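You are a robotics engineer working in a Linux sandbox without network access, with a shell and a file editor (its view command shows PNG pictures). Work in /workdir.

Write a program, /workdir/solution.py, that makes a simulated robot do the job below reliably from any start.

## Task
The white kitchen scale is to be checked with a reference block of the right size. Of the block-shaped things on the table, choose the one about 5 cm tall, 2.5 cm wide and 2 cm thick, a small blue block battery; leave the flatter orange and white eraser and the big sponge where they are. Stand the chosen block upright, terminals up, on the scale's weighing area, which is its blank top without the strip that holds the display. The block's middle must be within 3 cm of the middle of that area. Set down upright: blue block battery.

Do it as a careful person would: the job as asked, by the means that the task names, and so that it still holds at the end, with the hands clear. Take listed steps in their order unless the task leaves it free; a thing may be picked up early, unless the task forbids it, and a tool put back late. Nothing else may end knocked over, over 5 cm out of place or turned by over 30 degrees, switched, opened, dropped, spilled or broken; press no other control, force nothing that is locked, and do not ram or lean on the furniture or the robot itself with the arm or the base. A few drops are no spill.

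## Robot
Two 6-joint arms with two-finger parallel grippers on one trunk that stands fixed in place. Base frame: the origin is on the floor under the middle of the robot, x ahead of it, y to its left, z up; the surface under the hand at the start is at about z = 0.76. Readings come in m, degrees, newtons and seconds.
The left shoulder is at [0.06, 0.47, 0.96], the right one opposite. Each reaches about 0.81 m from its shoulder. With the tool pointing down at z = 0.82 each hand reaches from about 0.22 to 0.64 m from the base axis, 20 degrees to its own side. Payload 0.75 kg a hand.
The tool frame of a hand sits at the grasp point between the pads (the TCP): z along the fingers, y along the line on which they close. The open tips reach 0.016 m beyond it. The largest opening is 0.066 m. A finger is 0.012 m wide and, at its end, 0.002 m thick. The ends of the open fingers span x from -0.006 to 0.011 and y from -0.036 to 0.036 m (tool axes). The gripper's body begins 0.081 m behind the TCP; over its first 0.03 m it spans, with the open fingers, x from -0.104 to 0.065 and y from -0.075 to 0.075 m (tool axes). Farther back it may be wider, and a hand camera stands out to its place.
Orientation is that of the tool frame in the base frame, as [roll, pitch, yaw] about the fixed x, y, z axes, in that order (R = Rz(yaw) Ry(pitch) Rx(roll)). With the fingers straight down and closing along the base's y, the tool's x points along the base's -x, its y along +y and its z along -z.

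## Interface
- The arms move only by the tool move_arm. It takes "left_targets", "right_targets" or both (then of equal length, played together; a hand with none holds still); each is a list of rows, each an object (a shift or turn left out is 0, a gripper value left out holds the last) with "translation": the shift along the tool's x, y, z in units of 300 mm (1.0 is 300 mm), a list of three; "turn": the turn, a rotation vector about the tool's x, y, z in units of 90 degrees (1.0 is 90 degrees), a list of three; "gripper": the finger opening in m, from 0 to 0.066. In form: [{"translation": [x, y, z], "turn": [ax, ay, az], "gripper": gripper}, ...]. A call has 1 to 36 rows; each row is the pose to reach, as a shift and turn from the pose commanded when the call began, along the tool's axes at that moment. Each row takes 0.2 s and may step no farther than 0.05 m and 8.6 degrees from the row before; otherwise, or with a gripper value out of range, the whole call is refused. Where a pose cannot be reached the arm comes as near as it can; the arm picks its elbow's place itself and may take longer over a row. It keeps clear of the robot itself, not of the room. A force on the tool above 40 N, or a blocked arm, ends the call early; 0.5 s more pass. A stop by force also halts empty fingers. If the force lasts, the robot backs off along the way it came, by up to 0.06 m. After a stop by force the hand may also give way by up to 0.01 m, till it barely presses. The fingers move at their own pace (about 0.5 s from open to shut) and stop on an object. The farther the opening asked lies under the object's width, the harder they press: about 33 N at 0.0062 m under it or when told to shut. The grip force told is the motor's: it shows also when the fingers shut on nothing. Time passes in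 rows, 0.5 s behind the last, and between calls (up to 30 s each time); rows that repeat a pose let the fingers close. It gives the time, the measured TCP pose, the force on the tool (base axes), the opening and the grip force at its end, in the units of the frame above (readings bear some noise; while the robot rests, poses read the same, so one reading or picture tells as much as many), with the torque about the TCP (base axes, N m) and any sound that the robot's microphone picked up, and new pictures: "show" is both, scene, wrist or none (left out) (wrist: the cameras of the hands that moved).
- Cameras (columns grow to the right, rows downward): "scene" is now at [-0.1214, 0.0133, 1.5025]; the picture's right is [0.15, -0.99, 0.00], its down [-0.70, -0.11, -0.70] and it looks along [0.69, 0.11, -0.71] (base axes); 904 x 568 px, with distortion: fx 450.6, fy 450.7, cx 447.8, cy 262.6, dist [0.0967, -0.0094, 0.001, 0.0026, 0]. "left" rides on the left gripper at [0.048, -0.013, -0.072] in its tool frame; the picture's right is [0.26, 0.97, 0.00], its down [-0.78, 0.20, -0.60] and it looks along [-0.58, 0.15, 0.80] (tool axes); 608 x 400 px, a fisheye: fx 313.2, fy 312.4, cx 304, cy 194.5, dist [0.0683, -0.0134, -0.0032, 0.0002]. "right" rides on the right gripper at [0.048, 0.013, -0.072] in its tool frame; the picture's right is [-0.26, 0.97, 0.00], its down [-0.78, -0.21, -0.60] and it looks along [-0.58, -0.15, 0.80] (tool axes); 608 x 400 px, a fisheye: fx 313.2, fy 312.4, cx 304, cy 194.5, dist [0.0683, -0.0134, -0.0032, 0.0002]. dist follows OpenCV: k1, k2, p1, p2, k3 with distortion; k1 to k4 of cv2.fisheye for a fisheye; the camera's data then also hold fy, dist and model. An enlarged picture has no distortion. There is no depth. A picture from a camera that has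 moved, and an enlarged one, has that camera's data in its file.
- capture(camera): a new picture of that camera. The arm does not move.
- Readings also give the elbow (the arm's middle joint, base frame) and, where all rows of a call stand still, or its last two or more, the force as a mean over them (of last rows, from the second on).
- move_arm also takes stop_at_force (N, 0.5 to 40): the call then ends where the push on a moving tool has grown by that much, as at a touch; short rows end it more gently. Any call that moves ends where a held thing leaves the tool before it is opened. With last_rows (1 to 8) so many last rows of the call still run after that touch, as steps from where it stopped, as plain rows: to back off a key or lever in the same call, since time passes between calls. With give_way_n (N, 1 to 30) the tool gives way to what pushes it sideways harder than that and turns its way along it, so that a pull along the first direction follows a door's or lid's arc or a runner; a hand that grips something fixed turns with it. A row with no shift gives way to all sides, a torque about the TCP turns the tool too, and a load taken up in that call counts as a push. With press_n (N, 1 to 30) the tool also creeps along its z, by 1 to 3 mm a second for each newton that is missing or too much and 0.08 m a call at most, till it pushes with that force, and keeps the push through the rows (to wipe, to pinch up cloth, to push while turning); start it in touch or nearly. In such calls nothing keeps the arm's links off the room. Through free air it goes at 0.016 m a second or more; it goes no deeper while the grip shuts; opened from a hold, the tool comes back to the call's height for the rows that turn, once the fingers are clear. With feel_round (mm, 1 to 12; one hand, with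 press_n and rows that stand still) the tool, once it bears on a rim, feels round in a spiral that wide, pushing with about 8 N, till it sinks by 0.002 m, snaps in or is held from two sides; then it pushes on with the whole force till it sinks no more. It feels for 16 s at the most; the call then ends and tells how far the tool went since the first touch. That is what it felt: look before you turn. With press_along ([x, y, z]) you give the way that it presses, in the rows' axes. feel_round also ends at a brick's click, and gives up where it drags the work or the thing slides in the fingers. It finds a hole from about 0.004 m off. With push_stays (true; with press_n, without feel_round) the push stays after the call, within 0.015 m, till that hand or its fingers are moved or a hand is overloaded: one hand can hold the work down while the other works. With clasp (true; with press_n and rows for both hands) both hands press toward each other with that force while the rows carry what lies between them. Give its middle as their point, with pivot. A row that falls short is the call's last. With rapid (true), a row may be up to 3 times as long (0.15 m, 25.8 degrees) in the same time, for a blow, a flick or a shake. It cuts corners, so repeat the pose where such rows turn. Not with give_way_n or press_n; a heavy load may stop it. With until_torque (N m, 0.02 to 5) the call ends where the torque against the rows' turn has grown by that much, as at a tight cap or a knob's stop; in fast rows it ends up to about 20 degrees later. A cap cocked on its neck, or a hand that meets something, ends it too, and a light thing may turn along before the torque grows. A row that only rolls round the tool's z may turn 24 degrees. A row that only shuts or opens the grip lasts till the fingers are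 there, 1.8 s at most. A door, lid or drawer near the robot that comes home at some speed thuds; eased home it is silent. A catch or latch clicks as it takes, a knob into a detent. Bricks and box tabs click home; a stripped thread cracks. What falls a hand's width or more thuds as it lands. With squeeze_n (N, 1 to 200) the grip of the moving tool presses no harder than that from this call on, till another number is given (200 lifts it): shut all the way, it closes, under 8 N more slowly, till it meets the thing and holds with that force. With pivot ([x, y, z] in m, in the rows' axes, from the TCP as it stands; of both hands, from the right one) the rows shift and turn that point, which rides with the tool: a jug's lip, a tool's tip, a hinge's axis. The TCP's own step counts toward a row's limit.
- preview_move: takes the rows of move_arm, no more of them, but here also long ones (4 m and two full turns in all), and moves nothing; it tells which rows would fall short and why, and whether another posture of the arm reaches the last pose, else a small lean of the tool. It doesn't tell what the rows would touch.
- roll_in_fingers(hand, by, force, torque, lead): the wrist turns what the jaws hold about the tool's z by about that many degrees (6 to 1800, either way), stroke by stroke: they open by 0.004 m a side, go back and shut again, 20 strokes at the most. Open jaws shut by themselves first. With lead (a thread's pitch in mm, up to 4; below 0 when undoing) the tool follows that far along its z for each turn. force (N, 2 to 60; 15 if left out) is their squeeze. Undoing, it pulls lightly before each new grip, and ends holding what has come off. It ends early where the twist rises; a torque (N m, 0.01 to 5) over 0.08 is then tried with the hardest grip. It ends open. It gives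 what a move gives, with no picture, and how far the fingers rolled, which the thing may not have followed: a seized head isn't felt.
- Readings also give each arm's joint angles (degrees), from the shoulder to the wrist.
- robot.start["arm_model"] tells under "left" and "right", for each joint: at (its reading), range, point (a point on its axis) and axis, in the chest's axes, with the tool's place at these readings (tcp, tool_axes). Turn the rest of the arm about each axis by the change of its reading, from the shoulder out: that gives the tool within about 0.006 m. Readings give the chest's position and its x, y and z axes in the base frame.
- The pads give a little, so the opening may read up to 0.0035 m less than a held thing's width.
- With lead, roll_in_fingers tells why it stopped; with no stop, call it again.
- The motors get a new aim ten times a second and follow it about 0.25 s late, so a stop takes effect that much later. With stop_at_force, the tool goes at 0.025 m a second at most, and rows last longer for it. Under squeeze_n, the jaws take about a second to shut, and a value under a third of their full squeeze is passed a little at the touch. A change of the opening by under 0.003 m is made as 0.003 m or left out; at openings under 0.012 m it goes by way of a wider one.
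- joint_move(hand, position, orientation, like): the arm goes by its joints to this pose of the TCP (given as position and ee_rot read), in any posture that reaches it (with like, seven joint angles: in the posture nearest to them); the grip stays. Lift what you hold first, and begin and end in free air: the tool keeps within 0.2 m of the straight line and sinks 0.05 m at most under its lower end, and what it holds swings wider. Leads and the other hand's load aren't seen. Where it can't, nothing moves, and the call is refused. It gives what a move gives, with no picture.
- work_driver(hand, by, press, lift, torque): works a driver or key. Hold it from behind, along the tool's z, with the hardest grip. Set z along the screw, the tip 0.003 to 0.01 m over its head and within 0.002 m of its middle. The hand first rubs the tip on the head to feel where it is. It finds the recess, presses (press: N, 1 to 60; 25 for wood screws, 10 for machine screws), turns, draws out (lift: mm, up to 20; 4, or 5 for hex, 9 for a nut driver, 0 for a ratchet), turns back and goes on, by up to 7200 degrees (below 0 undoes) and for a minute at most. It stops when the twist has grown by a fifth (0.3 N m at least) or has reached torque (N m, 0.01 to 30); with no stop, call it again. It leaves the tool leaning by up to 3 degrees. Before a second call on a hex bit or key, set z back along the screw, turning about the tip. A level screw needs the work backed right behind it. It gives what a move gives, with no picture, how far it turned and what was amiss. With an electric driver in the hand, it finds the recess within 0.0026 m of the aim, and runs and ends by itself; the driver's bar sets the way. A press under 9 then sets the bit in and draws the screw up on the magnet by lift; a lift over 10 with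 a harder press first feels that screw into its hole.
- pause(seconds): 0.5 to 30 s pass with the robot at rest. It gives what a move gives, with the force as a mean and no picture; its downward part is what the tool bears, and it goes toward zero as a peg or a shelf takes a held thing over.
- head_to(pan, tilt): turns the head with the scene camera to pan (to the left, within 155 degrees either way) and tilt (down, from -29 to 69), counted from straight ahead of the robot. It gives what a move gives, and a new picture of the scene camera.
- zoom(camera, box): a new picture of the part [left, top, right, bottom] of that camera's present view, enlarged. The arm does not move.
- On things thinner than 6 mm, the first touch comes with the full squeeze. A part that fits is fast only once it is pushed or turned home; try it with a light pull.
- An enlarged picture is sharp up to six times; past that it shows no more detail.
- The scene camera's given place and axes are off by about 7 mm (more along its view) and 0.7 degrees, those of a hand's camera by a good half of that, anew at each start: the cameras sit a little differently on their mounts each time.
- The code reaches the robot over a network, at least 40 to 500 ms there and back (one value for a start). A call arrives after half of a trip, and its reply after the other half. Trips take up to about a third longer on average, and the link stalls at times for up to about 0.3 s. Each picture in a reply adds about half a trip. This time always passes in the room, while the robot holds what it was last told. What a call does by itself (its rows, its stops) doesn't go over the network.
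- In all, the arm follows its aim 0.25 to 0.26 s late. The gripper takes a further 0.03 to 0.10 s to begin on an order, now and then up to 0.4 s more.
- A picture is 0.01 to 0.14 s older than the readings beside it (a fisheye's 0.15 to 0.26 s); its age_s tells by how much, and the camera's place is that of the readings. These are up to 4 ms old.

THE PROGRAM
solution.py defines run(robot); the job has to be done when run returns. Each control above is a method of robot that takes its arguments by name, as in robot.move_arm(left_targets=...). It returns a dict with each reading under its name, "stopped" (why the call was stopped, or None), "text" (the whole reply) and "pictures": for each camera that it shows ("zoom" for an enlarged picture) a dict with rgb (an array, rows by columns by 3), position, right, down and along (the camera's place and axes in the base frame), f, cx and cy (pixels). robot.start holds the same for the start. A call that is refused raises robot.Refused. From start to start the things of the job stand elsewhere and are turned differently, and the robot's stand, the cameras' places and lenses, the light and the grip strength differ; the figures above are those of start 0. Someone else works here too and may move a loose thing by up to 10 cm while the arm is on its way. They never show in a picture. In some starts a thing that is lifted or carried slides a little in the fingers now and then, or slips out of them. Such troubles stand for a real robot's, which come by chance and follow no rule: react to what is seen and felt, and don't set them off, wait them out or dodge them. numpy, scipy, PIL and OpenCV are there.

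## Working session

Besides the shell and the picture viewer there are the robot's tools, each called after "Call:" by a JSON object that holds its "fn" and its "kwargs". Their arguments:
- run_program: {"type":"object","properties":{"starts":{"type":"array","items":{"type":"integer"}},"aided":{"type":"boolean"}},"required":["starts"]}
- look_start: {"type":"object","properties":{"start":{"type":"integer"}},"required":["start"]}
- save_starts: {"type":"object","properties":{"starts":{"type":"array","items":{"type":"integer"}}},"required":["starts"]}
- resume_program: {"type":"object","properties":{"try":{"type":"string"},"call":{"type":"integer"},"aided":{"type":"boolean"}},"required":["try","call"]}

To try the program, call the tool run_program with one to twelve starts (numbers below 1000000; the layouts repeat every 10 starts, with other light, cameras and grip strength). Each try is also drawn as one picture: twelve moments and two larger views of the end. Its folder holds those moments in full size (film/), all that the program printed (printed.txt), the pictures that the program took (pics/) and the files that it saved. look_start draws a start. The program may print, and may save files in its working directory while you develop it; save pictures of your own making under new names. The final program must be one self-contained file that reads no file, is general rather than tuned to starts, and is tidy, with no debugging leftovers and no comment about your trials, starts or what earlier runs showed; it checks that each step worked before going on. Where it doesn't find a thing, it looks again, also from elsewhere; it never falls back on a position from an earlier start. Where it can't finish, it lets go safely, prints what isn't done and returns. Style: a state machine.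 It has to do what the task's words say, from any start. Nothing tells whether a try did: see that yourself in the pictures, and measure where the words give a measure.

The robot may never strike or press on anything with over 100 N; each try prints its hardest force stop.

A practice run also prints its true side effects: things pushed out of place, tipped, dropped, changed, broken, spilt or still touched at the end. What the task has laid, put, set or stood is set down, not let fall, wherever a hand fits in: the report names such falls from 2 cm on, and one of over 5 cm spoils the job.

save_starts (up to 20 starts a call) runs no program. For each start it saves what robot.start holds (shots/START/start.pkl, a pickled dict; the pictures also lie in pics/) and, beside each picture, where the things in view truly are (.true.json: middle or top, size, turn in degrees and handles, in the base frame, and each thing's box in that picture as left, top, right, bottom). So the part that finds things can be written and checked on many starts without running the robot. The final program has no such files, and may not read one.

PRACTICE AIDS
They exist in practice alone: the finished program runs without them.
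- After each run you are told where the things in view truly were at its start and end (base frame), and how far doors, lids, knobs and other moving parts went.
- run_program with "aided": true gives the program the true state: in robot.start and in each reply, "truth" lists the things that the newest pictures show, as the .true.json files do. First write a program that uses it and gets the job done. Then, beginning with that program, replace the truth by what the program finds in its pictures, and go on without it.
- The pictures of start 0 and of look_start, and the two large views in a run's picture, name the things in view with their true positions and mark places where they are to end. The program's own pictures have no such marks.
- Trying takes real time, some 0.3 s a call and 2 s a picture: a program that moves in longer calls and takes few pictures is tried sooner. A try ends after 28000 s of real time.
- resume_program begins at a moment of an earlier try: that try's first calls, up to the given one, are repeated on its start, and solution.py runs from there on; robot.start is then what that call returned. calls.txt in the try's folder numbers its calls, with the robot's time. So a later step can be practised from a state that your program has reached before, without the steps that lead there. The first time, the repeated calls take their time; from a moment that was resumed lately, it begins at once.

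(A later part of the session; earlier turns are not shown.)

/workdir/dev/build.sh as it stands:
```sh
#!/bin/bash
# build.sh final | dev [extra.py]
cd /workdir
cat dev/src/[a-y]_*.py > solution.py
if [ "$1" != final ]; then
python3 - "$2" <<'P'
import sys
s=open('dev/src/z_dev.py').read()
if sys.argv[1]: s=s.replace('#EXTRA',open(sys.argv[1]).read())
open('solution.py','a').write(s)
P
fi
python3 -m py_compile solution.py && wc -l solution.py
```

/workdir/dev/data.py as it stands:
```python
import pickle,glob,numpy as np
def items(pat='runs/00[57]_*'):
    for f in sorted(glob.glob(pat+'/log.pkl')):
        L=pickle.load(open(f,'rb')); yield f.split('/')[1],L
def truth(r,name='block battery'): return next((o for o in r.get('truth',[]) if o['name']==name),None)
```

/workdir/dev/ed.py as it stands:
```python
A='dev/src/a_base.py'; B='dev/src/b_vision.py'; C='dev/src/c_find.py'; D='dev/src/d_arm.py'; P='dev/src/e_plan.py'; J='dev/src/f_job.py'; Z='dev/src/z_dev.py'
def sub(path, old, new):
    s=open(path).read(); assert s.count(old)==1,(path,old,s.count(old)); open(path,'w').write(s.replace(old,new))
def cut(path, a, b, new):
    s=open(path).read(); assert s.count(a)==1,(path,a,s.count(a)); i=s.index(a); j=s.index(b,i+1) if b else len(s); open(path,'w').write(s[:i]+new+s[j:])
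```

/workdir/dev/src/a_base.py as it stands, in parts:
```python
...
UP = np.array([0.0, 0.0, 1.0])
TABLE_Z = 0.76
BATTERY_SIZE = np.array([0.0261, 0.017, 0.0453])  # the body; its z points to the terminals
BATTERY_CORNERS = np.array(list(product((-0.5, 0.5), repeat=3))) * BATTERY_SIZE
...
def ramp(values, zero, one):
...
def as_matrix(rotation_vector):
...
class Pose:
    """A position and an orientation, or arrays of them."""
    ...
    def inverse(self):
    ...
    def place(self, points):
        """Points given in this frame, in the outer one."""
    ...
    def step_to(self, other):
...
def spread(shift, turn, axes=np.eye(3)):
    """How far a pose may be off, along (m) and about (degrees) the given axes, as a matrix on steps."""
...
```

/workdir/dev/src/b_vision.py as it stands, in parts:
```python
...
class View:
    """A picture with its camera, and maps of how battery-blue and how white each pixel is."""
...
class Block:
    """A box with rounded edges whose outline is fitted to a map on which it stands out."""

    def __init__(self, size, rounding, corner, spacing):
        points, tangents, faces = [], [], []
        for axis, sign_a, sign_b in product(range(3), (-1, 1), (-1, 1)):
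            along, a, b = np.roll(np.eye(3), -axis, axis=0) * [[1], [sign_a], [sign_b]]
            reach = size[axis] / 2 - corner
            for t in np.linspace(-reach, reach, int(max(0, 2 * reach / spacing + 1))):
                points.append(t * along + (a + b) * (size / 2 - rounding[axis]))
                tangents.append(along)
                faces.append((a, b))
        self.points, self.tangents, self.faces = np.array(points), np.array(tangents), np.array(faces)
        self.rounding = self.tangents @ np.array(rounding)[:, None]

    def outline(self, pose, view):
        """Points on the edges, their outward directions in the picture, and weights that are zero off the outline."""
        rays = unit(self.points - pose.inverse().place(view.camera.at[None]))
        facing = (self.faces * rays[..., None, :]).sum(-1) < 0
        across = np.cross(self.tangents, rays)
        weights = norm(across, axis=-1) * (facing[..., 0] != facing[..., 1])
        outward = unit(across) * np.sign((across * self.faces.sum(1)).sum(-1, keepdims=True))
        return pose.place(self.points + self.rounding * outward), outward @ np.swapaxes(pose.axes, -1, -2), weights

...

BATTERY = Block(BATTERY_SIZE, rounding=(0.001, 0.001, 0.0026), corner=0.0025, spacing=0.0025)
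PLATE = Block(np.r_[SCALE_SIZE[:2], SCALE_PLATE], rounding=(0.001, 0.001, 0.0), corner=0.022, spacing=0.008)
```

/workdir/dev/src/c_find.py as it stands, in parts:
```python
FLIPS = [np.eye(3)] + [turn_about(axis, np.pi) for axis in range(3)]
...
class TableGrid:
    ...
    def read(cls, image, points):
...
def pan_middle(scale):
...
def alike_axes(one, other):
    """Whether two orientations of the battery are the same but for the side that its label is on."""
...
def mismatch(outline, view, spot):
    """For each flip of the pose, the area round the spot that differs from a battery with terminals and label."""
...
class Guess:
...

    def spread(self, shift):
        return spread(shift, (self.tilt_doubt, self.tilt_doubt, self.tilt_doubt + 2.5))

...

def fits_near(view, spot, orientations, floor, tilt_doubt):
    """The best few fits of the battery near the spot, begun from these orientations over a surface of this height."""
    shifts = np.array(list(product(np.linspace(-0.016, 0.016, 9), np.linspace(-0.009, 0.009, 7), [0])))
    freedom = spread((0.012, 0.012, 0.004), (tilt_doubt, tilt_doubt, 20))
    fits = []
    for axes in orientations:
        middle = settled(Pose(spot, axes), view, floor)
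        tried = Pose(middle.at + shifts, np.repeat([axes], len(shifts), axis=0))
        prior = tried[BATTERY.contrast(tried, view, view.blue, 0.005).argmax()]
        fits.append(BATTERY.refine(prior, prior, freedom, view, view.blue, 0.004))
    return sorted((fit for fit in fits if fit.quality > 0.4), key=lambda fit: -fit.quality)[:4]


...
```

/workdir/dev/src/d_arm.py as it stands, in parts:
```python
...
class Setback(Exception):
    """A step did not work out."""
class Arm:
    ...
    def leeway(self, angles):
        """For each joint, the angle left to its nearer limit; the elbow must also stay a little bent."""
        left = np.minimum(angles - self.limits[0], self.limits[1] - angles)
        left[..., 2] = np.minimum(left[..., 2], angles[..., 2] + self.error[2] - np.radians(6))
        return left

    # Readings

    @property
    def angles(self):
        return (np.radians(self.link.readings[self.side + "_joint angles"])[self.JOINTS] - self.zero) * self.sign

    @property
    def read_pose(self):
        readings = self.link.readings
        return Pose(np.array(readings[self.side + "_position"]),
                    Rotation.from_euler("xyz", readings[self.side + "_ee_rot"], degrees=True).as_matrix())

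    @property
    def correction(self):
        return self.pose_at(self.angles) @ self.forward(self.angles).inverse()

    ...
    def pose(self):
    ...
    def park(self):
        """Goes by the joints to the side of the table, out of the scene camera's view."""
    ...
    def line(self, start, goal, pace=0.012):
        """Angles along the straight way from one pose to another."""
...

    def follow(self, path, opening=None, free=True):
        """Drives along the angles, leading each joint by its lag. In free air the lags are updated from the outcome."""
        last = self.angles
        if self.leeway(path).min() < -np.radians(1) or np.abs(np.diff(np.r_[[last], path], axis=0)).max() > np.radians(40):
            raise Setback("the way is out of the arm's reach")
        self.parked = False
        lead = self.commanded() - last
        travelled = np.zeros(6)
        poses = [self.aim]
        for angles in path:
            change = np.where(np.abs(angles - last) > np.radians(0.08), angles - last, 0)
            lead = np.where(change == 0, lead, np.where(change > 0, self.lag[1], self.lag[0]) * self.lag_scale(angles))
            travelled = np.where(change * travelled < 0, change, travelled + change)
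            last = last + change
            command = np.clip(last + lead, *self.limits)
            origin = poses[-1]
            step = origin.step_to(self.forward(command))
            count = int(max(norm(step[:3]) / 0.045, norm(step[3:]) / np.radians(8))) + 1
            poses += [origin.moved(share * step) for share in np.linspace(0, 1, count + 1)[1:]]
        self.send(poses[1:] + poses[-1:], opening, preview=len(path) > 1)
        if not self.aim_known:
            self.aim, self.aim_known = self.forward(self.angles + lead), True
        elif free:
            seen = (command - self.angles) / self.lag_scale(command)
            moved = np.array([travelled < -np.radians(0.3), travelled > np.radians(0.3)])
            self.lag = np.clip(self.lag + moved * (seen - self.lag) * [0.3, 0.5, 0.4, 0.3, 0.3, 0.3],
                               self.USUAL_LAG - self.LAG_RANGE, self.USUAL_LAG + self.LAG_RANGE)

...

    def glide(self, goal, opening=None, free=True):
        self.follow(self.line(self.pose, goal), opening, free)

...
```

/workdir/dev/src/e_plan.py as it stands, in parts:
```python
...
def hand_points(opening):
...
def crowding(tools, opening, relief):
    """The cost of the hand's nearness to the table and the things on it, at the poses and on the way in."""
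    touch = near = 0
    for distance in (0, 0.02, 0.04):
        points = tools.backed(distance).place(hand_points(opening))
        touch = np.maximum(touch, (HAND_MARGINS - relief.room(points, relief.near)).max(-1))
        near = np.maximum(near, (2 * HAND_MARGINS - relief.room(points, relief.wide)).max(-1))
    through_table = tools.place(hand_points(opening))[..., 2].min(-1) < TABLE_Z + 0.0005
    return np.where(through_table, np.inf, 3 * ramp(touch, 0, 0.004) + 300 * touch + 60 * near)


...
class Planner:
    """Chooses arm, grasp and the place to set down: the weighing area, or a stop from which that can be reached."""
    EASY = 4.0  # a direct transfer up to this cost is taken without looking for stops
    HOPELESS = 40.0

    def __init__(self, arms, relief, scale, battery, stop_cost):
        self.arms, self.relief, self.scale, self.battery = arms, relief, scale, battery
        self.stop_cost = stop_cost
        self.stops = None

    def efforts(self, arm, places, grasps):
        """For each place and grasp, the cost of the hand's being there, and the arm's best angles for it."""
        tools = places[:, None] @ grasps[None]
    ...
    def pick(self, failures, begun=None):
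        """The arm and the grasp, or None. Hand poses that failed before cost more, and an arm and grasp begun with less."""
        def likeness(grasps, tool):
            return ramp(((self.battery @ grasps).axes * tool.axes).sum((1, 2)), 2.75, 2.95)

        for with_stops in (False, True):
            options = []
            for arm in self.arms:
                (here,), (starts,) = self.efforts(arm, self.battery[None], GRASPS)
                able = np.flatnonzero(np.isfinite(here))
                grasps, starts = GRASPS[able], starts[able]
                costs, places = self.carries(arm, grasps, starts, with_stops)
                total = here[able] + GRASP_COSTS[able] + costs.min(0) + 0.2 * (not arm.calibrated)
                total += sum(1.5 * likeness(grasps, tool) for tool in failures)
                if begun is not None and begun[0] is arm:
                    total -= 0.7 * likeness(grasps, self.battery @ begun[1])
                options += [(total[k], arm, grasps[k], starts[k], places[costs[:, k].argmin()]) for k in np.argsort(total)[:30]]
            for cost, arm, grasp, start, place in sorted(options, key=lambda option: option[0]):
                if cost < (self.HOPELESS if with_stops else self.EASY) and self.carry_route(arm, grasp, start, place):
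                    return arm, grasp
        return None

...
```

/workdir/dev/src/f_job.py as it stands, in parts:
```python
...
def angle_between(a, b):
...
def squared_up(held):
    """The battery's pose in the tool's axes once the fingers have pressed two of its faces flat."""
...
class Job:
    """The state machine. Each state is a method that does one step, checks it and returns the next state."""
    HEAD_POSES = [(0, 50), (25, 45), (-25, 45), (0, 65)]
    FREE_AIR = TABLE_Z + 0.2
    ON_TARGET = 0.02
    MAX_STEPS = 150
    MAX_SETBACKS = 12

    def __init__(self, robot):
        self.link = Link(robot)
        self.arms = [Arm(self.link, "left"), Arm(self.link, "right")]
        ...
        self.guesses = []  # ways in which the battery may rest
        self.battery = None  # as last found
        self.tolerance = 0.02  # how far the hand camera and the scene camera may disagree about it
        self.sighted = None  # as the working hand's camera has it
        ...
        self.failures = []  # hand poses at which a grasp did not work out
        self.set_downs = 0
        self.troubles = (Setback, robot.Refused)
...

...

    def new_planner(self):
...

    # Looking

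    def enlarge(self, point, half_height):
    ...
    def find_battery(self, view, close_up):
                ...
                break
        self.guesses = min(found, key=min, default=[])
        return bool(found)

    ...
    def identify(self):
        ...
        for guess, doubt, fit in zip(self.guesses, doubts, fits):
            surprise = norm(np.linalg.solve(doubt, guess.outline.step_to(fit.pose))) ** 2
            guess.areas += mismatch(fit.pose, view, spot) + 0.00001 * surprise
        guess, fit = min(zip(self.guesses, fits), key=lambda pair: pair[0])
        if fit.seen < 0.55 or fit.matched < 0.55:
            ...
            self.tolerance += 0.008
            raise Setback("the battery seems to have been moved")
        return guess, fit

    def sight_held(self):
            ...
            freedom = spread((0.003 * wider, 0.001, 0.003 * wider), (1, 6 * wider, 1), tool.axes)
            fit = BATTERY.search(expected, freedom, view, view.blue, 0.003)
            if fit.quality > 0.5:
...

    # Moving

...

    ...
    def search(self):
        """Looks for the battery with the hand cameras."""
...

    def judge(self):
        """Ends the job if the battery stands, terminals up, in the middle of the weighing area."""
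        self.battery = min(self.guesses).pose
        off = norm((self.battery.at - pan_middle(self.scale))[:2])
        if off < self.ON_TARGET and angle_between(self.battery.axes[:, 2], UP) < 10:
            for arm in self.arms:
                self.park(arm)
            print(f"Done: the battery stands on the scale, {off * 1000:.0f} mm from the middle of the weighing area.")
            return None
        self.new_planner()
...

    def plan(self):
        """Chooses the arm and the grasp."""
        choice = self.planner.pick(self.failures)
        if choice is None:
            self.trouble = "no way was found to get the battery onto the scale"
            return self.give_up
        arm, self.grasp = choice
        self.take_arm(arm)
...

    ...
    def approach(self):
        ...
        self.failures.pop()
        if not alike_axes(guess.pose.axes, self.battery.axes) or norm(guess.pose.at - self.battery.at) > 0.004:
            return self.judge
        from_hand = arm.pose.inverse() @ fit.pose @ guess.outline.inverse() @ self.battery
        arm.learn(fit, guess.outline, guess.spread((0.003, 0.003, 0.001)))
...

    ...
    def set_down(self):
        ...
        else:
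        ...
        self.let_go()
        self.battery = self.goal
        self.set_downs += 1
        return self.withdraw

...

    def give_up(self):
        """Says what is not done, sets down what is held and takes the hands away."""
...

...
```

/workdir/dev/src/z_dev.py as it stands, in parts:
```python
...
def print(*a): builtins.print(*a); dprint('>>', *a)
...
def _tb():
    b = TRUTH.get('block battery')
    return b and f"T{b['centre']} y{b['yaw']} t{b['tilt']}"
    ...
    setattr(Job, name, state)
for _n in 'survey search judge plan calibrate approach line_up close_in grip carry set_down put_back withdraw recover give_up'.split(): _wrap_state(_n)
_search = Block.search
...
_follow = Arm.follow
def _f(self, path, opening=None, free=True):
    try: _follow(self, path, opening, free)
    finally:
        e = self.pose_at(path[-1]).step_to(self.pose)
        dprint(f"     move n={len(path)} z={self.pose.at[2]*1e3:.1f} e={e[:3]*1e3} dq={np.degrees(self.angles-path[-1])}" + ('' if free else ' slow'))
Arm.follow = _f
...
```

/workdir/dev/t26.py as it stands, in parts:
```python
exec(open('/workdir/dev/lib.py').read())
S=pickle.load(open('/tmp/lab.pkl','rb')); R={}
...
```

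View /workdir/dev/a.png

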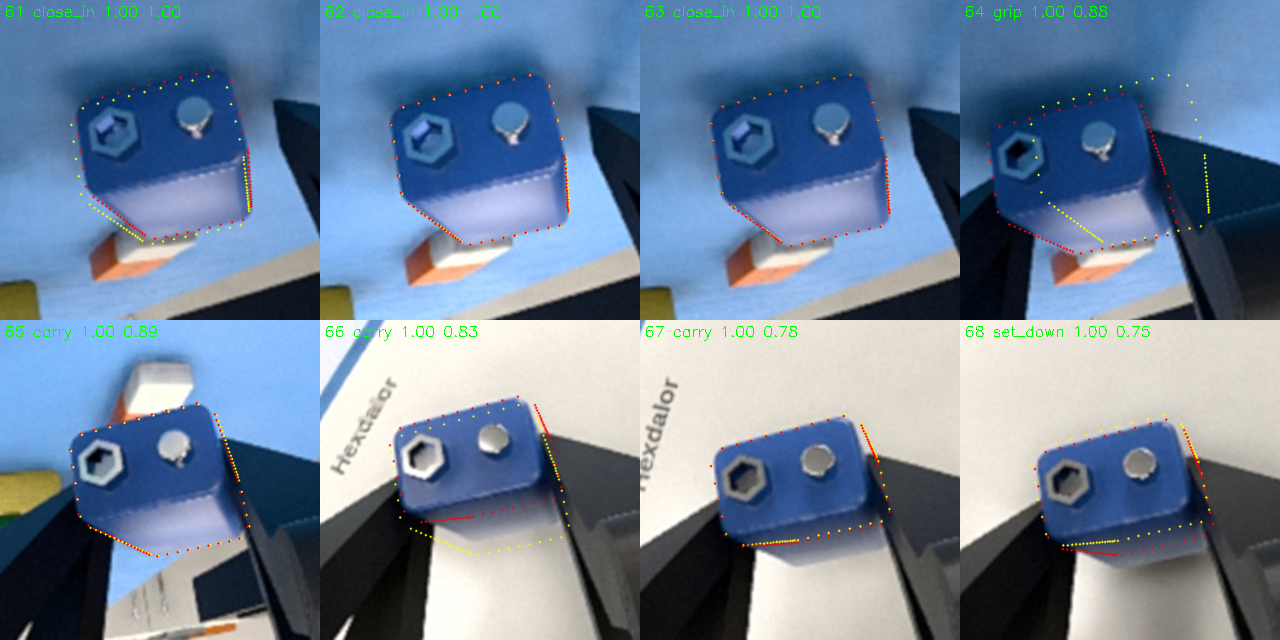

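```bash
cd /workdir; cat dev/lib.py | head -40; for s in 20 21 22 23 24 25 26 27 28; do grep guesses runs/019_start$s/out.txt | tail -1; done; ls -d runs/*/fits.pkl | wc -l; ls -d runs/*/fits.pkl | head -3
```

```text
import sys,glob,pickle,time
sys.path.insert(0,'/workdir/dev')
from data import items,truth
from sheet import sheet
exec(''.join(open(f).read() for f in sorted(glob.glob('/workdir/dev/src/[a-y]_*.py'))))
np.set_printoptions(precision=1,suppress=True,linewidth=200)
def draw(view,block,poses,crop=None,size=360):
    im=view.picture['rgb'].copy(); S=3
    im=cv2.resize(im,None,fx=S,fy=S,interpolation=cv2.INTER_CUBIC); allp=[]
    for pose,col in zip(poses,[(255,255,0),(255,0,0),(0,255,0)]):
        P,n,w=block.outline(pose,view); px=(view.project(P[w>0])+.5)*S; allp.append(px)
        for u,v in px:
            if abs(u)<1e4 and abs(v)<1e4: cv2.circle(im,(int(u),int(v)),2,col,-1)
    if crop:
        px=allp[0]; c=(px.min(0)+px.max(0))/2; h=np.ptp(px,axis=0).max()*crop/2
        im=cv2.warpAffine(im,np.array([[1,0,h-c[0]],[0,1,h-c[1]]]),(int(2*h),int(2*h)))
    return im
def true_upright(b): return Pose(np.array([*b['centre'][:2],b['centre'][2]-0.024+BATTERY_SIZE[2]/2]),turn_about(2,np.radians(b['yaw'])))
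def true_scale(L):
    s=next(truth(r,'kitchen scale pan') for m,t,kw,r in L if truth(r,'kitchen scale pan'))
    R=turn_about(2,np.radians(s['yaw']+90)); return Pose(np.r_[s['top'][:2],0.778-SCALE_PLATE/2]-R[:,0]*0.018,R)
     guesses up801 [278, 334, 392, 89]
     guesses up801 [-1, 119, 119, -24] | edge791 [185, 157, 157, 193]
     guesses up801 [137, 323, 283, 242] | flat786 [419, 335, 450, 294]
     guesses up801 [27, 159, 162, 17] | edge791 [200, 187, 188, 213]
     guesses up801 [211, 278, 319, 58]
     guesses up801 [40, 291, 192, 179] | flat786 [372, 280, 398, 256]
     guesses up801 [102, 367, 250, 261] | flat786 [378, 305, 435, 261]
     guesses up801 [32, 267, 180, 154] | flat786 [370, 257, 397, 213]
     guesses up801 [69, 333, 214, 221]
44
runs/009_start0/fits.pkl
runs/009_start5/fits.pkl
runs/010_start0/fits.pkl
```

```bash
cd /workdir; cat > /tmp/e.py <<'P'
exec(open('dev/ed.py').read())
sub(B, '''    """A box with rounded edges whose outline is fitted to a map on which it stands out."""

    def __init__(self, size, rounding, corner, spacing):
        points''', '''    """A box with rounded edges whose outline is fitted to a map on which it stands out.

    Faces that are seen at less than the grazing angle (its sine) count as no part of it.
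    """

    def __init__(self, size, rounding, corner, spacing, grazing=0.0):
        self.grazing = grazing
        points''')
sub(B, ".sum(-1) < 0\n", ".sum(-1) < -self.grazing\n")
sub(B, '''BATTERY = Block(BATTERY_SIZE, rounding=(0.001, 0.001, 0.0026), corner=0.0025, spacing=0.0025)
''', '''# A side of the battery that is seen at a grazing angle may mirror its background and vanish.
BATTERY, MIRRORING_BATTERY = (Block(BATTERY_SIZE, rounding=(0.001, 0.001, 0.0026), corner=0.0025, spacing=0.0025, grazing=grazing)
                              for grazing in (0.0, 0.3))
''')
P
python3 /tmp/e.py
cat > dev/t28.py <<'P'
exec(open('/workdir/dev/lib.py').read())
# held-battery fits: plain against mirroring outline
import os
if not os.path.exists('/tmp/held.pkl'):
    S=[]
    for f in sorted(glob.glob('runs/*/fits.pkl')):
        run=f.split('/')[1]
        if run[:3]<'012': continue
        L=pickle.load(open(f.replace('fits','log'),'rb')); F=pickle.load(open(f,'rb')); last=None
        for n,(tag,kind,k,cat,cax,pat,pax,fat,fax,seen,m) in enumerate(F):
            if tag not in('carry','set_down') or kind!='bat' or k==last: continue
            last=k; r=L[k][3]; side,pic=list(r['pictures'].items())[0]
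            rd=next(L[j][3] for j in range(k,-1,-1) if side+'_ee_rot' in L[j][3])
            corr=cax@np.array([pic['right'],pic['down'],pic['along']])
            tool=corr@Rotation.from_euler('xyz',rd[side+'_ee_rot'],degrees=True).as_matrix()
            t=truth(r,'block battery')
            S.append((run,n,tag,pic,cat,cax,pat,pax,tool,t and t['tilt']))
    pickle.dump(S,open('/tmp/held.pkl','wb'))
S=pickle.load(open('/tmp/held.pkl','rb')); print(len(S))
R=[]
for run,n,tag,pic,cat,cax,pat,pax,tool,tilt in S:
    v=View(pic); v.camera=Pose(cat,cax); ex=Pose(pat,pax)
    fr=spread((0.003,0.001,0.003),(1,6,1),tool); row=[]
    for b in (BATTERY,MIRRORING_BATTERY):
        f=b.search(ex,fr,v,v.blue,0.003); s=ex.step_to(f.pose)
        tr=norm(f.pose.place(BATTERY_CORNERS)-ex.place(BATTERY_CORNERS),axis=1)
        row.append((f.quality,norm(np.linalg.solve(fr,s))**2,np.degrees(s[3:]@tool[:,1]),norm(s[:3])*1e3,tr.min()*1e3,tr.max()*1e3,np.degrees(np.arccos(f.pose.axes[2,2]))))
    R.append((run,n,tag,tilt,np.degrees(np.arccos(pax[2,2])),row))
pickle.dump(R,open('/tmp/heldR.pkl','wb'))
for run,n,tag,tilt,pt,row in R:
    if max(r[5] for r in row)>3.5 or min(r[0] for r in row)<.5: print(f'{run[:3]}/{run[9:]:>2} {n:3} {tag[:3]} T{tilt} p{pt:.0f}',' | '.join('q%.2f s%4.1f rot%5.1f sh%4.1f tr%.0f-%.0f t%.0f'%r for r in row))
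P
python3 dev/t28.py
```

```text
188
012/11   6 car T1 p1 q0.80 s 1.0 rot -0.3 sh 0.9 tr1-1 t1 | q0.95 s 3.0 rot -0.2 sh 4.4 tr4-4 t1
012/ 4   7 car T11 p2 q0.82 s21.3 rot-10.3 sh12.8 tr11-16 t12 | q0.59 s 5.7 rot  3.2 sh 6.9 tr6-8 t1
012/ 4   9 car T2 p1 q0.89 s 7.0 rot -2.0 sh 7.8 tr7-8 t3 | q0.88 s 7.0 rot -2.1 sh 7.8 tr7-8 t3
012/ 4  12 set T3 p2 q0.91 s 1.4 rot  4.5 sh 2.5 tr2-4 t2 | q0.91 s 1.4 rot  4.5 sh 2.5 tr2-4 t2
012/ 7   8 set T7 p1 q0.94 s 0.2 rot  0.2 sh 0.7 tr1-1 t0 | q1.00 s 2.3 rot  5.8 sh 3.2 tr2-5 t5
012/ 9   6 car T0 p1 q0.94 s 1.4 rot  6.0 sh 1.9 tr1-4 t5 | q1.00 s 0.1 rot  0.4 sh 0.7 tr1-1 t1
012/ 9   9 car T5 p6 q0.98 s 1.6 rot  5.7 sh 1.9 tr1-4 t0 | q1.00 s 0.2 rot  0.4 sh 0.9 tr1-1 t6
013/ 0  25 set T3 p1 q0.67 s 0.4 rot  1.5 sh 1.2 tr1-2 t1 | q0.50 s 0.1 rot -0.5 sh 0.4 tr0-1 t1
013/ 1  14 set T88 p90 q0.86 s 1.4 rot -2.2 sh 2.0 tr1-3 t88 | q0.85 s 3.0 rot -7.8 sh 3.1 tr3-6 t82
013/ 1  21 car T5 p1 q0.68 s 7.0 rot 11.9 sh 4.7 tr3-10 t11 | q0.93 s 2.2 rot  5.0 sh 2.0 tr2-4 t4
013/ 1  24 set T6 p0 q0.81 s 2.0 rot -2.5 sh 2.9 tr2-4 t2 | q0.93 s 0.6 rot  1.3 sh 1.3 tr1-2 t2
015/10  14 car T3 p6 q0.99 s 4.4 rot  6.6 sh 5.3 tr3-8 t12 | q0.96 s 1.0 rot -0.7 sh 2.9 tr3-3 t5
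018/14  25 car T90 p90 q0.83 s 4.2 rot -9.9 sh 3.5 tr1-8 t80 | q0.72 s 2.4 rot -3.2 sh 4.2 tr4-5 t87
018/14  26 car T99 p90 q0.93 s 6.1 rot 12.2 sh 4.2 tr1-9 t102 | q0.98 s 6.2 rot 12.0 sh 4.4 tr1-9 t102
018/17  16 car T90 p85 q0.99 s 1.0 rot -4.5 sh 1.8 tr1-4 t89 | q1.00 s 0.9 rot -4.0 sh 2.0 tr1-4 t89
018/17  17 car T2 p5 q0.84 s 3.4 rot -5.3 sh 4.8 tr3-7 t0 | q0.98 s 3.6 rot -5.4 sh 4.9 tr3-7 t1
019/22   8 car T3 p1 q0.81 s 1.7 rot -1.4 sh 2.5 tr2-3 t2 | q0.85 s 1.4 rot -4.4 sh 2.3 tr1-4 t4
019/23   7 car T4 p0 q0.94 s 6.1 rot  3.3 sh 7.1 tr6-8 t3 | q0.90 s 4.2 rot  4.9 sh 4.9 tr3-7 t5
019/23   8 car T4 p3 q0.92 s 0.4 rot  0.6 sh 1.7 tr1-2 t4 | q0.93 s 2.2 rot  3.5 sh 3.0 tr2-5 t7
019/24   8 car T1 p2 q0.96 s 0.3 rot -1.2 sh 0.9 tr1-1 t3 | q0.94 s 2.7 rot  3.8 sh 3.0 tr2-4 t3
019/24   9 set T1 p2 q0.95 s 0.2 rot -1.3 sh 0.6 tr0-1 t4 | q0.96 s 2.4 rot  3.1 sh 3.2 tr2-4 t1
019/29   7 car T7 p1 q0.80 s16.8 rot  4.4 sh11.5 tr10-13 t4 | q0.95 s18.1 rot  0.7 sh12.1 tr12-12 t2
019/29  52 car T90 p90 q0.99 s 0.0 rot  0.3 sh 0.2 tr0-0 t91 | q0.92 s 2.5 rot -6.2 sh 3.3 tr2-6 t84
019/29  53 car T90 p90 q0.99 s 0.6 rot  0.7 sh 1.0 tr1-1 t91 | q0.96 s 3.5 rot -5.8 sh 4.0 tr3-6 t84
019/29  54 set T90 p90 q0.99 s 0.1 rot  0.2 sh 0.7 tr1-1 t90 | q0.97 s 2.6 rot -6.1 sh 3.7 tr2-6 t84
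019/29  66 car T3 p1 q0.83 s 7.3 rot 11.6 sh 5.6 tr1-10 t12 | q0.86 s 1.1 rot  2.3 sh 1.6 tr1-3 t3
019/29  68 set T8 p2 q0.75 s 1.1 rot -4.1 sh 2.2 tr1-4 t2 | q0.63 s 0.1 rot  0.6 sh 0.9 tr1-1 t2
```

```bash
cd /workdir; cat > /tmp/e.py <<'P'
exec(open('dev/ed.py').read())
s=open(A).read()
open(A,'w').write(s+'''

def surprise(expected, found, freedom):
    """The square of the step between two poses, in units of the spread."""
    return norm(np.linalg.solve(freedom, expected.step_to(found))) ** 2
''')
sub(J, '''            surprise = norm(np.linalg.solve(doubt, guess.outline.step_to(fit.pose))) ** 2
            guess.areas += mismatch(fit.pose, view, spot) + 0.00001 * surprise
''', '''            guess.areas += mismatch(fit.pose, view, spot) + 0.00001 * surprise(guess.outline, fit.pose, doubt)
''')
cut(J, "            fit = BATTERY.search(expected, freedom, view, view.blue, 0.003)", "    # Moving", '''            fits = [block.search(expected, freedom, view, view.blue, 0.003) for block in (BATTERY, MIRRORING_BATTERY)]
            enough = max(0.5, 0.8 * max(fit.quality for fit in fits))
            poses = [fit.pose for fit in fits if fit.quality > enough]
            if poses:
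                pose = min(poses, key=lambda pose: surprise(expected, pose, freedom))
                travel = norm(pose.place(BATTERY_CORNERS) - expected.place(BATTERY_CORNERS), axis=1)
                if travel.min() > 0.0022 or travel.max() > 0.006:
                    self.held = squared_up(tool.inverse() @ pose @ self.at_grip)
                return

''')
# certainty
sub(C, '''    def spread(self, shift):''', '''    @property
    def directions(self):
        """For each flip, the way in which the terminals point."""
        return (self.outline.axes @ FLIPS)[..., 2]

    def spread(self, shift):''')
sub(C, '''def fits_near(''', '''def certainty(guesses):
    """By how much the likeliest guess suits the pictures better than any with the terminals pointing elsewhere."""
    best = min(guesses)
    rivals = np.concatenate([guess.areas[guess.directions @ best.pose.axes[:, 2] < 0.9] for guess in guesses])
    return rivals.min() - best.areas.min()


def fits_near(''')
sub(J, '''        self.guesses = min(found, key=min, default=[])
''', '''        self.guesses, self.seen_close = min(found, key=min, default=[]), False
        for guess in self.guesses:
            guess.areas += self.belief * (guess.directions @ self.terminals < -0.9)
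''')
sub(J, '''        self.battery = None  # as last found
''', '''        self.seen_close = False  # whether a hand camera has had a say in them
        self.battery = None  # as last found
        self.terminals, self.belief = UP, 0.0  # where they pointed at the last set-down, and how sure that was
''')
sub(J, '''            raise Setback("the battery seems to have been moved")
''', '''            raise Setback("the battery seems to have been moved")
        self.seen_close = True
''')
cut(J, "    def judge(self):", "    def plan(self)", '''    def judge(self):
        """Tells whether the battery is surely where it should be."""
        self.battery = min(self.guesses).pose
        if self.in_place(self.battery) and (self.seen_close or certainty(self.guesses) > self.SURE):
            return self.finish
        self.new_planner()
        return self.plan

''')
sub(J, '''    # Looking
''', '''    def off_target(self, battery):
        return norm((battery.at - pan_middle(self.scale))[:2])

    def in_place(self, battery):
        return self.off_target(battery) < self.ON_TARGET and angle_between(battery.axes[:, 2], UP) < 10

    # Looking
''')
sub(J, "    MAX_STEPS = 150\n", "    SURE = 0.00008  # a certainty that needs no second look\n    MAX_STEPS = 150\n")
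sub(J, '''        if not alike_axes(guess.pose.axes, self.battery.axes) or norm(guess.pose.at - self.battery.at) > 0.004:
            return self.judge
''', '''        unchanged = alike_axes(guess.pose.axes, self.battery.axes) and norm(guess.pose.at - self.battery.at) < 0.004
        if self.in_place(guess.pose) or not unchanged:
            return self.judge
''')
sub(J, '''        self.battery = self.goal
''', '''        self.battery = self.goal
        self.terminals, self.belief = self.goal.axes[:, 2], min(certainty(self.guesses), self.SURE)
''')
sub(J, '''    def give_up(self):''', '''    def finish(self):
        """Takes the hands away."""
        for arm in self.arms:
            self.park(arm)
        print(f"Done: the battery stands {self.off_target(self.battery) * 1000:.0f} mm from the middle of the weighing area.")
        return None

    def give_up(self):''')
sub(J, '''        if choice is None:
            return self.put_back
''', '''        if choice is None:
            self.failures.append(arm.pose)
            return self.put_back
''')
sub(P, '''    through_table = tools.place(hand_points(opening))[..., 2].min(-1) < TABLE_Z + 0.0005
    return np.where(through_table, np.inf, 3 * ramp(touch, 0, 0.004) + 300 * touch + 60 * near)
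''', '''    sunk = TABLE_Z - tools.place(hand_points(opening))[..., 2].min(-1)
    return np.where(sunk > 0.006, np.inf, 8 * (sunk > -0.0005) + 3 * ramp(touch, 0, 0.004) + 300 * touch + 60 * near)
''')
sub(P, '''                able = np.flatnonzero(np.isfinite(here))
''', '''                able = np.flatnonzero(here < self.AWKWARD)
''')
sub(P, '''    HOPELESS = 40.0
''', '''    AWKWARD = 12.0  # a grasp that costs so much is not tried
    HOPELESS = 40.0
''')
sub(Z, "recover give_up", "recover finish give_up")
# no use of free=
sub(D, '''    def follow(self, path, opening=None, free=True):
        """Drives along the angles, leading each joint by its lag. In free air the lags are updated from the outcome."""''', '''    def follow(self, path, opening=None):
        """Drives along the angles, leading each joint by its lag, and updates the lags from the outcome."""''')
sub(D, "        elif free:\n", "        else:\n")
sub(D, '''    def glide(self, goal, opening=None, free=True):
        self.follow(self.line(self.pose, goal), opening, free)''', '''    def glide(self, goal):
        self.follow(self.line(self.pose, goal))''')
sub(Z, "def _f(self, path, opening=None, free=True):\n    try: _follow(self, path, opening, free)", "def _f(self, path, opening=None):\n    try: _follow(self, path, opening)")
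sub(Z, " + ('' if free else ' slow')", "")
P
python3 /tmp/e.py && dev/build.sh dev; cat dev/t21.py
```

```text
1448 solution.py
__name__='x'
exec(open('/workdir/dev/t19.py').read())
rng=np.random.default_rng(int(sys.argv[1])); N=int(sys.argv[2])
def rest(p): return ['edge','flat','up'][np.abs(p.axes[2]).argmax()]+('!' if p.axes[2,2]<-.7 else '')
def d(p): return f"{rest(p)} {np.round(p.at[:2]*1e3).astype(int).tolist()} dir {np.degrees(np.arctan2(p.axes[1,2],p.axes[0,2])):.0f}"
hist={}
for run in sys.argv[3:]:
  arms,rel,scale=setup('runs/'+run); lk=arms[0].link; r0=lk.readings
  n=0
  while n<N:
    x,y=rng.uniform(.33,.56),rng.uniform(scale.at[1]-.1,.26); a=rng.uniform(0,2*np.pi)
    b=lying(x,y,(np.cos(a),np.sin(a)),rng.choice([1,1,1,2]))
    if n%3==0: b=Pose(np.r_[b.at[:2],TABLE_Z+.0226],turn_about(2,a)@FLIPS[1])
    if n%6==0: b=Pose(np.r_[scale.at[:2]+[.02,0],b.at[2]],b.axes)
    hs=TableGrid.read(rel.heights,b.place(BATTERY_CORNERS))
    if np.ptp(hs)>0.003 or abs(hs.max()-.012)<.001 or hs.max()>.03: continue
    b=b.shifted(UP*hs.max()); n+=1; seq=[d(b)]; worst=0
    for step in range(6):
        lk.readings=r0
        P=Planner(arms,rel,scale,b,1.0+step); o=P.pick([])
        if o is None: seq.append('NONE'); break
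        arm,g=o; q=arm.posture(b@g); lk.readings=dict(r0); lk.readings[arm.side+'_joint angles']=np.insert(np.degrees(q*arm.sign+arm.zero),2,0)
        here=P.efforts(arm,b[None],g[None])[0][0,0]; worst=max(worst,here)
        o=P.place(arm,g)
        if o is None: seq.append('NOPLACE'); break
        worst=max(worst,P.efforts(arm,o[0][None],g[None])[0][0,0])
        b=o[0].moved(np.r_[rng.normal(size=2)*.004,0,0,0,rng.normal()*.05]); 
        if rest(b)=='up' and norm(b.at-pan_middle(scale)-UP*.0226)<.02: seq.append(f'{arm.side[0]}:OK'); break
        seq.append(f'{arm.side[0]}:'+d(b))
    key=len(seq)-1 if seq[-1].endswith('OK') else 'fail'; hist[key]=hist.get(key,0)+1
    if key=='fail' or key>3 or worst>2.5: print(run,f'worst {worst:.1f}',' -> '.join(seq),flush=True)
print(hist)
```

```bash
cd /workdir; cat > /tmp/e.py <<'P'
exec(open('dev/ed.py').read())
sub(P, "np.flatnonzero(here < self.AWKWARD)", "np.flatnonzero(np.isfinite(here))")
sub(P, "    AWKWARD = 12.0  # a grasp that costs so much is not tried\n", "")
P
python3 /tmp/e.py && dev/build.sh dev; time python3 dev/t21.py 5 8 019_start29 019_start21
```

```text
1447 solution.py
{2: 7, 1: 9}
real	1m16.122s
user	0m44.369s
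sys	0m29.978s
```

Call:
{"fn": "run_program", "kwargs": {"starts": [29,30,31,32,33,34,35,36], "aided": true}}

```text
start 29: the program ran to its end; ended at 72 s after 47 calls; force stops 0; side effects: none; picture: runs/020_start29/film.png
truly, at the start (base frame, m): block battery middle [0.507, 0.188, 0.784], turned 101.0 degrees; kitchen scale pan top [0.438, -0.15, 0.778], turned -90.0 degrees; kitchen scale tare button middle [0.334, -0.205, 0.779], slid to -0.0 (shut 0.0, open 0.002); kitchen scale middle [0.42, -0.15, 0.769], turned -90.0 degrees; pencil eraser middle [0.37, 0.13, 0.766], turned -90.0 degrees; sponge middle [0.43, 0.25, 0.776]; banana peel card middle [0.595, -0.125, 0.762], turned -59.0 degrees; light bulb card middle [0.59, -0.265, 0.762], turned -57.0 degrees; cracked cup card middle [0.625, -0.195, 0.762], turned -89.0 degrees; bottle card middle [0.635, -0.335, 0.762], turned -119.0 degrees; teddy card middle [0.588, 0.161, 0.762], turned -92.0 degrees; apple core card middle [0.6, -0.4, 0.762], turned -82.0 degrees; battery card middle [0.589, 0.192, 0.762], turned -91.0 degrees; toothbrush card middle [0.685, -0.255, 0.762], turned -99.0 degrees; tomato card middle [0.622, 0.158, 0.762], turned -105.0 degrees
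truly, at the end (base frame, m): block battery middle [0.435, -0.153, 0.802], turned 110.0 degrees; kitchen scale pan top [0.438, -0.15, 0.778], turned -90.0 degrees; sponge middle [0.43, 0.25, 0.776]; kitchen scale tare button middle [0.334, -0.205, 0.779], slid to -0.0 (shut 0.0, open 0.002); kitchen scale middle [0.42, -0.15, 0.769], turned -90.0 degrees; apple core card middle [0.6, -0.4, 0.762], turned -82.0 degrees; pencil eraser middle [0.37, 0.13, 0.766], turned -90.0 degrees; light bulb card middle [0.59, -0.265, 0.762], turned -57.0 degrees; bottle card middle [0.635, -0.335, 0.762], turned -119.0 degrees; battery card middle [0.589, 0.192, 0.762], turned -91.0 degrees
truly, parts that move: kitchen scale tare button slides from 0 (shut) to 2 (open) mm: -0 at the start, -0 to -0 on the way, -0 at the end
Done: the battery stands 5 mm from the middle of the weighing area.

start 30: the program ran to its end; ended at 55 s after 48 calls; force stops 0; side effects: none; picture: runs/020_start30/film.png
truly, at the start (base frame, m): block battery middle [0.379, 0.098, 0.784], turned -36.0 degrees; kitchen scale pan top [0.438, -0.05, 0.778], turned -90.0 degrees; sponge middle [0.43, 0.35, 0.776]; pencil eraser middle [0.37, 0.23, 0.766], turned -90.0 degrees; teddy card middle [0.588, 0.261, 0.762], turned -92.0 degrees; battery card middle [0.589, 0.292, 0.762], turned -91.0 degrees; kitchen scale tare button middle [0.334, -0.105, 0.779], slid to -0.0 (shut 0.0, open 0.002); tomato card middle [0.622, 0.258, 0.762], turned -105.0 degrees; kitchen scale middle [0.42, -0.05, 0.769], turned -90.0 degrees; cigarette end card middle [0.725, 0.23, 0.762], turned -121.0 degrees; green recycling bin middle [0.775, 0.297, 0.785], turned -139.0 degrees;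 banana peel card middle [0.595, -0.025, 0.762], turned -59.0 degrees
truly, at the end (base frame, m): block battery middle [0.439, -0.052, 0.802], turned -41.0 degrees; kitchen scale pan top [0.438, -0.05, 0.778], turned -90.0 degrees; sponge middle [0.43, 0.35, 0.776]; pencil eraser middle [0.37, 0.23, 0.766], turned -90.0 degrees; kitchen scale tare button middle [0.334, -0.105, 0.779], slid to -0.0 (shut 0.0, open 0.002); battery card middle [0.589, 0.292, 0.762], turned -91.0 degrees; apple core card middle [0.6, -0.3, 0.762], turned -82.0 degrees; teddy card middle [0.588, 0.261, 0.762], turned -92.0 degrees; tomato card middle [0.622, 0.258, 0.762], turned -105.0 degrees; fish bone card middle [0.671, -0.426, 0.763], turned -83.0 degrees; plaster card middle [0.671, -0.475, 0.763], turned -89.0 degrees; bottle card middle [0.635, -0.235, 0.762], turned -119.0 degrees; paint tin card middle [0.671, -0.524, 0.763], turned -83.0 degrees
truly, parts that move: kitchen scale tare button slides from 0 (shut) to 2 (open) mm: -0 at the start, -0 to -0 on the way, -0 at the end
Done: the battery stands 2 mm from the middle of the weighing area.

start 31: the program ran to its end; ended at 89 s after 49 calls; force stops 0; side effects: none; picture: runs/020_start31/film.png
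truly, at the start (base frame, m): block battery middle [0.42, 0.166, 0.784], turned 85.0 degrees; kitchen scale pan top [0.438, -0.05, 0.778], turned -90.0 degrees; sponge middle [0.43, 0.35, 0.776]; pencil eraser middle [0.37, 0.23, 0.766], turned -90.0 degrees; teddy card middle [0.588, 0.261, 0.762], turned -92.0 degrees; battery card middle [0.589, 0.292, 0.762], turned -91.0 degrees; kitchen scale tare button middle [0.334, -0.105, 0.779], slid to -0.0 (shut 0.0, open 0.002); tomato card middle [0.622, 0.258, 0.762], turned -105.0 degrees; kitchen scale middle [0.42, -0.05, 0.769], turned -90.0 degrees; cigarette end card middle [0.725, 0.23, 0.762], turned -121.0 degrees; banana peel card middle [0.595, -0.025, 0.762], turned -59.0 degrees; green recycling bin middle [0.775, 0.297, 0.785], turned -139.0 degrees
truly, at the end (base frame, m): block battery middle [0.43, -0.054, 0.802], turned -19.0 degrees; kitchen scale pan top [0.438, -0.05, 0.778], turned -90.0 degrees; sponge middle [0.43, 0.35, 0.776]; pencil eraser middle [0.37, 0.23, 0.766], turned -90.0 degrees; battery card middle [0.589, 0.292, 0.762], turned -91.0 degrees; kitchen scale tare button middle [0.334, -0.105, 0.779], slid to -0.0 (shut 0.0, open 0.002); apple core card middle [0.6, -0.3, 0.762], turned -82.0 degrees; teddy card middle [0.588, 0.261, 0.762], turned -92.0 degrees; tomato card middle [0.622, 0.258, 0.762], turned -105.0 degrees; fish bone card middle [0.671, -0.427, 0.763], turned -83.0 degrees; plaster card middle [0.671, -0.476, 0.763], turned -89.0 degrees
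truly, parts that move: kitchen scale tare button slides from 0 (shut) to 2 (open) mm: -0 at the start, -0 to -0 on the way, -0 at the end
Done: the battery stands 10 mm from the middle of the weighing area.

start 32: the program ran to its end; ended at 59 s after 47 calls; force stops 0; side effects: none; picture: runs/020_start32/film.png
truly, at the start (base frame, m): block battery middle [0.507, 0.115, 0.784], turned -164.0 degrees; kitchen scale pan top [0.438, -0.15, 0.778], turned -90.0 degrees; kitchen scale tare button middle [0.334, -0.205, 0.779], slid to -0.0 (shut 0.0, open 0.002); kitchen scale middle [0.42, -0.15, 0.769], turned -90.0 degrees; pencil eraser middle [0.37, 0.13, 0.766], turned -90.0 degrees; banana peel card middle [0.595, -0.125, 0.762], turned -59.0 degrees; score card middle [0.65, 0.65, 0.76], its own corners [[0.608, 0.711, 0.76], [0.617, 0.584, 0.76], [0.692, 0.589, 0.76], [0.684, 0.716, 0.76]], 100% lying open; light bulb card middle [0.59, -0.265, 0.762], turned -57.0 degrees; cracked cup card middle [0.625, -0.195, 0.762], turned -89.0 degrees; ink pad middle [0.664, 0.81, 0.766], turned -90.0 degrees
truly, at the end (base frame, m): block battery middle [0.435, -0.15, 0.802], turned 139.0 degrees; kitchen scale pan top [0.438, -0.15, 0.778], turned -90.0 degrees; sponge middle [0.43, 0.25, 0.776]; kitchen scale tare button middle [0.334, -0.205, 0.779], slid to -0.0 (shut 0.0, open 0.002); kitchen scale middle [0.42, -0.15, 0.769], turned -90.0 degrees; apple core card middle [0.6, -0.4, 0.762], turned -82.0 degrees; pencil eraser middle [0.37, 0.13, 0.766], turned -90.0 degrees; light bulb card middle [0.59, -0.265, 0.762], turned -57.0 degrees; bottle card middle [0.635, -0.335, 0.762], turned -119.0 degrees; battery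 card middle [0.589, 0.192, 0.762], turned -91.0 degrees
truly, parts that move: kitchen scale tare button slides from 0 (shut) to 2 (open) mm: -0 at the start, -0 to -0 on the way, -0 at the end
Done: the battery stands 4 mm from the middle of the weighing area.

start 33: the program ran to its end; ended at 59 s after 53 calls; force stops 1, the hardest at 40 N; side effects: none; picture: runs/020_start33/film.png
truly, at the start (base frame, m): block battery middle [0.37, 0.125, 0.784], turned 50.0 degrees; kitchen scale pan top [0.438, -0.05, 0.778], turned -90.0 degrees; pencil eraser middle [0.37, 0.23, 0.766], turned -90.0 degrees; sponge middle [0.43, 0.35, 0.776]; kitchen scale tare button middle [0.334, -0.105, 0.779], slid to -0.0 (shut 0.0, open 0.002); teddy card middle [0.588, 0.261, 0.762], turned -92.0 degrees; kitchen scale middle [0.42, -0.05, 0.769], turned -90.0 degrees; battery card middle [0.589, 0.292, 0.762], turned -91.0 degrees; tomato card middle [0.622, 0.258, 0.762], turned -105.0 degrees; banana peel card middle [0.595, -0.025, 0.762], turned -59.0 degrees; cigarette end card middle [0.725, 0.23, 0.762], turned -121.0 degrees; cracked cup card middle [0.625, -0.095, 0.762], turned -89.0 degrees
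truly, at the end (base frame, m): block battery middle [0.44, -0.052, 0.802], turned 29.0 degrees; kitchen scale pan top [0.438, -0.05, 0.778], turned -90.0 degrees; sponge middle [0.43, 0.35, 0.776]; pencil eraser middle [0.37, 0.23, 0.766], turned -90.0 degrees; battery card middle [0.589, 0.292, 0.762], turned -91.0 degrees; kitchen scale tare button middle [0.334, -0.105, 0.779], slid to -0.0 (shut 0.0, open 0.002); apple core card middle [0.6, -0.3, 0.762], turned -82.0 degrees; teddy card middle [0.588, 0.261, 0.762], turned -92.0 degrees; tomato card middle [0.622, 0.258, 0.762], turned -105.0 degrees; fish bone card middle [0.671, -0.426, 0.763], turned -83.0 degrees; plaster card middle [0.671, -0.475, 0.763], turned -89.0 degrees
truly, parts that move: kitchen scale tare button slides from 0 (shut) to 2 (open) mm: -0 at the start, -0 to -0 on the way, -0 at the end
Setback in carry: stopped in row 4 (right hand): the force on the tool passed its limit at 40 N (the readings are from after the stop); the commanded pose is now the measured one
Done: the battery stands 3 mm from the middle of the weighing area.

start 34: the program ran to its end; ended at 58 s after 47 calls; force stops 0; side effects: none; picture: runs/020_start34/film.png
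truly, at the start (base frame, m): block battery middle [0.365, 0.121, 0.784], turned -11.0 degrees; kitchen scale pan top [0.488, -0.05, 0.778], turned -90.0 degrees; kitchen scale tare button middle [0.384, -0.105, 0.779], slid to -0.0 (shut 0.0, open 0.002); kitchen scale middle [0.47, -0.05, 0.769], turned -90.0 degrees; pencil eraser middle [0.42, 0.23, 0.766], turned -90.0 degrees; light bulb card middle [0.64, -0.165, 0.762], turned -57.0 degrees; banana peel card middle [0.645, -0.025, 0.762], turned -59.0 degrees; cracked cup card middle [0.675, -0.095, 0.762], turned -89.0 degrees; sponge middle [0.48, 0.35, 0.776]; apple core card middle [0.65, -0.3, 0.762], turned -82.0 degrees; bottle card middle [0.685, -0.235, 0.762], turned -119.0 degrees
truly, at the end (base frame, m): block battery middle [0.488, -0.049, 0.802], turned -41.0 degrees; kitchen scale pan top [0.488, -0.05, 0.778], turned -90.0 degrees; sponge middle [0.48, 0.35, 0.776]; pencil eraser middle [0.42, 0.23, 0.766], turned -90.0 degrees; kitchen scale tare button middle [0.384, -0.105, 0.779], slid to -0.0 (shut 0.0, open 0.002); battery card middle [0.639, 0.292, 0.762], turned -91.0 degrees; apple core card middle [0.65, -0.3, 0.762], turned -82.0 degrees; teddy card middle [0.638, 0.261, 0.762], turned -92.0 degrees
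truly, parts that move: kitchen scale tare button slides from 0 (shut) to 2 (open) mm: -0 at the start, -0 to -0 on the way, -0 at the end
Done: the battery stands 2 mm from the middle of the weighing area.

start 35: the program ran to its end; ended at 66 s after 49 calls; force stops 0; side effects: none; picture: runs/020_start35/film.png
truly, at the start (base frame, m): block battery middle [0.421, 0.17, 0.784], turned -112.0 degrees; kitchen scale pan top [0.438, -0.15, 0.778], turned -90.0 degrees; pencil eraser middle [0.37, 0.13, 0.766], turned -90.0 degrees; kitchen scale tare button middle [0.334, -0.205, 0.779], slid to -0.0 (shut 0.0, open 0.002); sponge middle [0.43, 0.25, 0.776]; kitchen scale middle [0.42, -0.15, 0.769], turned -90.0 degrees; teddy card middle [0.588, 0.161, 0.762], turned -92.0 degrees; battery card middle [0.589, 0.192, 0.762], turned -91.0 degrees; tomato card middle [0.622, 0.158, 0.762], turned -105.0 degrees; banana peel card middle [0.595, -0.125, 0.762], turned -59.0 degrees; light bulb card middle [0.59, -0.265, 0.762], turned -57.0 degrees; cracked cup card middle [0.625, -0.195, 0.762], turned -89.0 degrees
truly, at the end (base frame, m): block battery middle [0.44, -0.154, 0.802], turned 129.0 degrees; kitchen scale pan top [0.438, -0.15, 0.778], turned -90.0 degrees; sponge middle [0.43, 0.25, 0.776]; kitchen scale tare button middle [0.334, -0.205, 0.779], slid to -0.0 (shut 0.0, open 0.002); kitchen scale middle [0.42, -0.15, 0.769], turned -90.0 degrees; apple core card middle [0.6, -0.4, 0.762], turned -82.0 degrees; pencil eraser middle [0.37, 0.13, 0.766], turned -90.0 degrees; light bulb card middle [0.59, -0.265, 0.762], turned -57.0 degrees; bottle card middle [0.635, -0.335, 0.762], turned -119.0 degrees; battery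 card middle [0.589, 0.192, 0.762], turned -91.0 degrees
truly, parts that move: kitchen scale tare button slides from 0 (shut) to 2 (open) mm: -0 at the start, -0 to -0 on the way, -0 at the end
Done: the battery stands 5 mm from the middle of the weighing area.

start 36: the program ran to its end; ended at 63 s after 47 calls; force stops 0; side effects: none; picture: runs/020_start36/film.png
truly, at the start (base frame, m): block battery middle [0.46, 0.092, 0.784], turned 137.0 degrees; kitchen scale pan top [0.438, -0.15, 0.778], turned -90.0 degrees; kitchen scale tare button middle [0.334, -0.205, 0.779], slid to -0.0 (shut 0.0, open 0.002); kitchen scale middle [0.42, -0.15, 0.769], turned -90.0 degrees; pencil eraser middle [0.37, 0.13, 0.766], turned -90.0 degrees; sponge middle [0.43, 0.25, 0.776]; banana peel card middle [0.595, -0.125, 0.762], turned -59.0 degrees; light bulb card middle [0.59, -0.265, 0.762], turned -57.0 degrees; cracked cup card middle [0.625, -0.195, 0.762], turned -89.0 degrees; teddy card middle [0.588, 0.161, 0.762], turned -92.0 degrees; battery card middle [0.589, 0.192, 0.762], turned -91.0 degrees
truly, at the end (base frame, m): block battery middle [0.444, -0.137, 0.802], turned 29.0 degrees; kitchen scale pan top [0.438, -0.15, 0.778], turned -90.0 degrees; sponge middle [0.43, 0.25, 0.776]; kitchen scale tare button middle [0.334, -0.205, 0.779], slid to -0.0 (shut 0.0, open 0.002); kitchen scale middle [0.42, -0.15, 0.769], turned -90.0 degrees; apple core card middle [0.6, -0.4, 0.762], turned -82.0 degrees; pencil eraser middle [0.37, 0.13, 0.766], turned -90.0 degrees; light bulb card middle [0.59, -0.265, 0.762], turned -57.0 degrees; bottle card middle [0.635, -0.335, 0.762], turned -119.0 degrees; battery card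 middle [0.589, 0.192, 0.762], turned -91.0 degrees
truly, parts that move: kitchen scale tare button slides from 0 (shut) to 2 (open) mm: -0 at the start, -0 to -0 on the way, -0 at the end
Done: the battery stands 14 mm from the middle of the weighing area.
```

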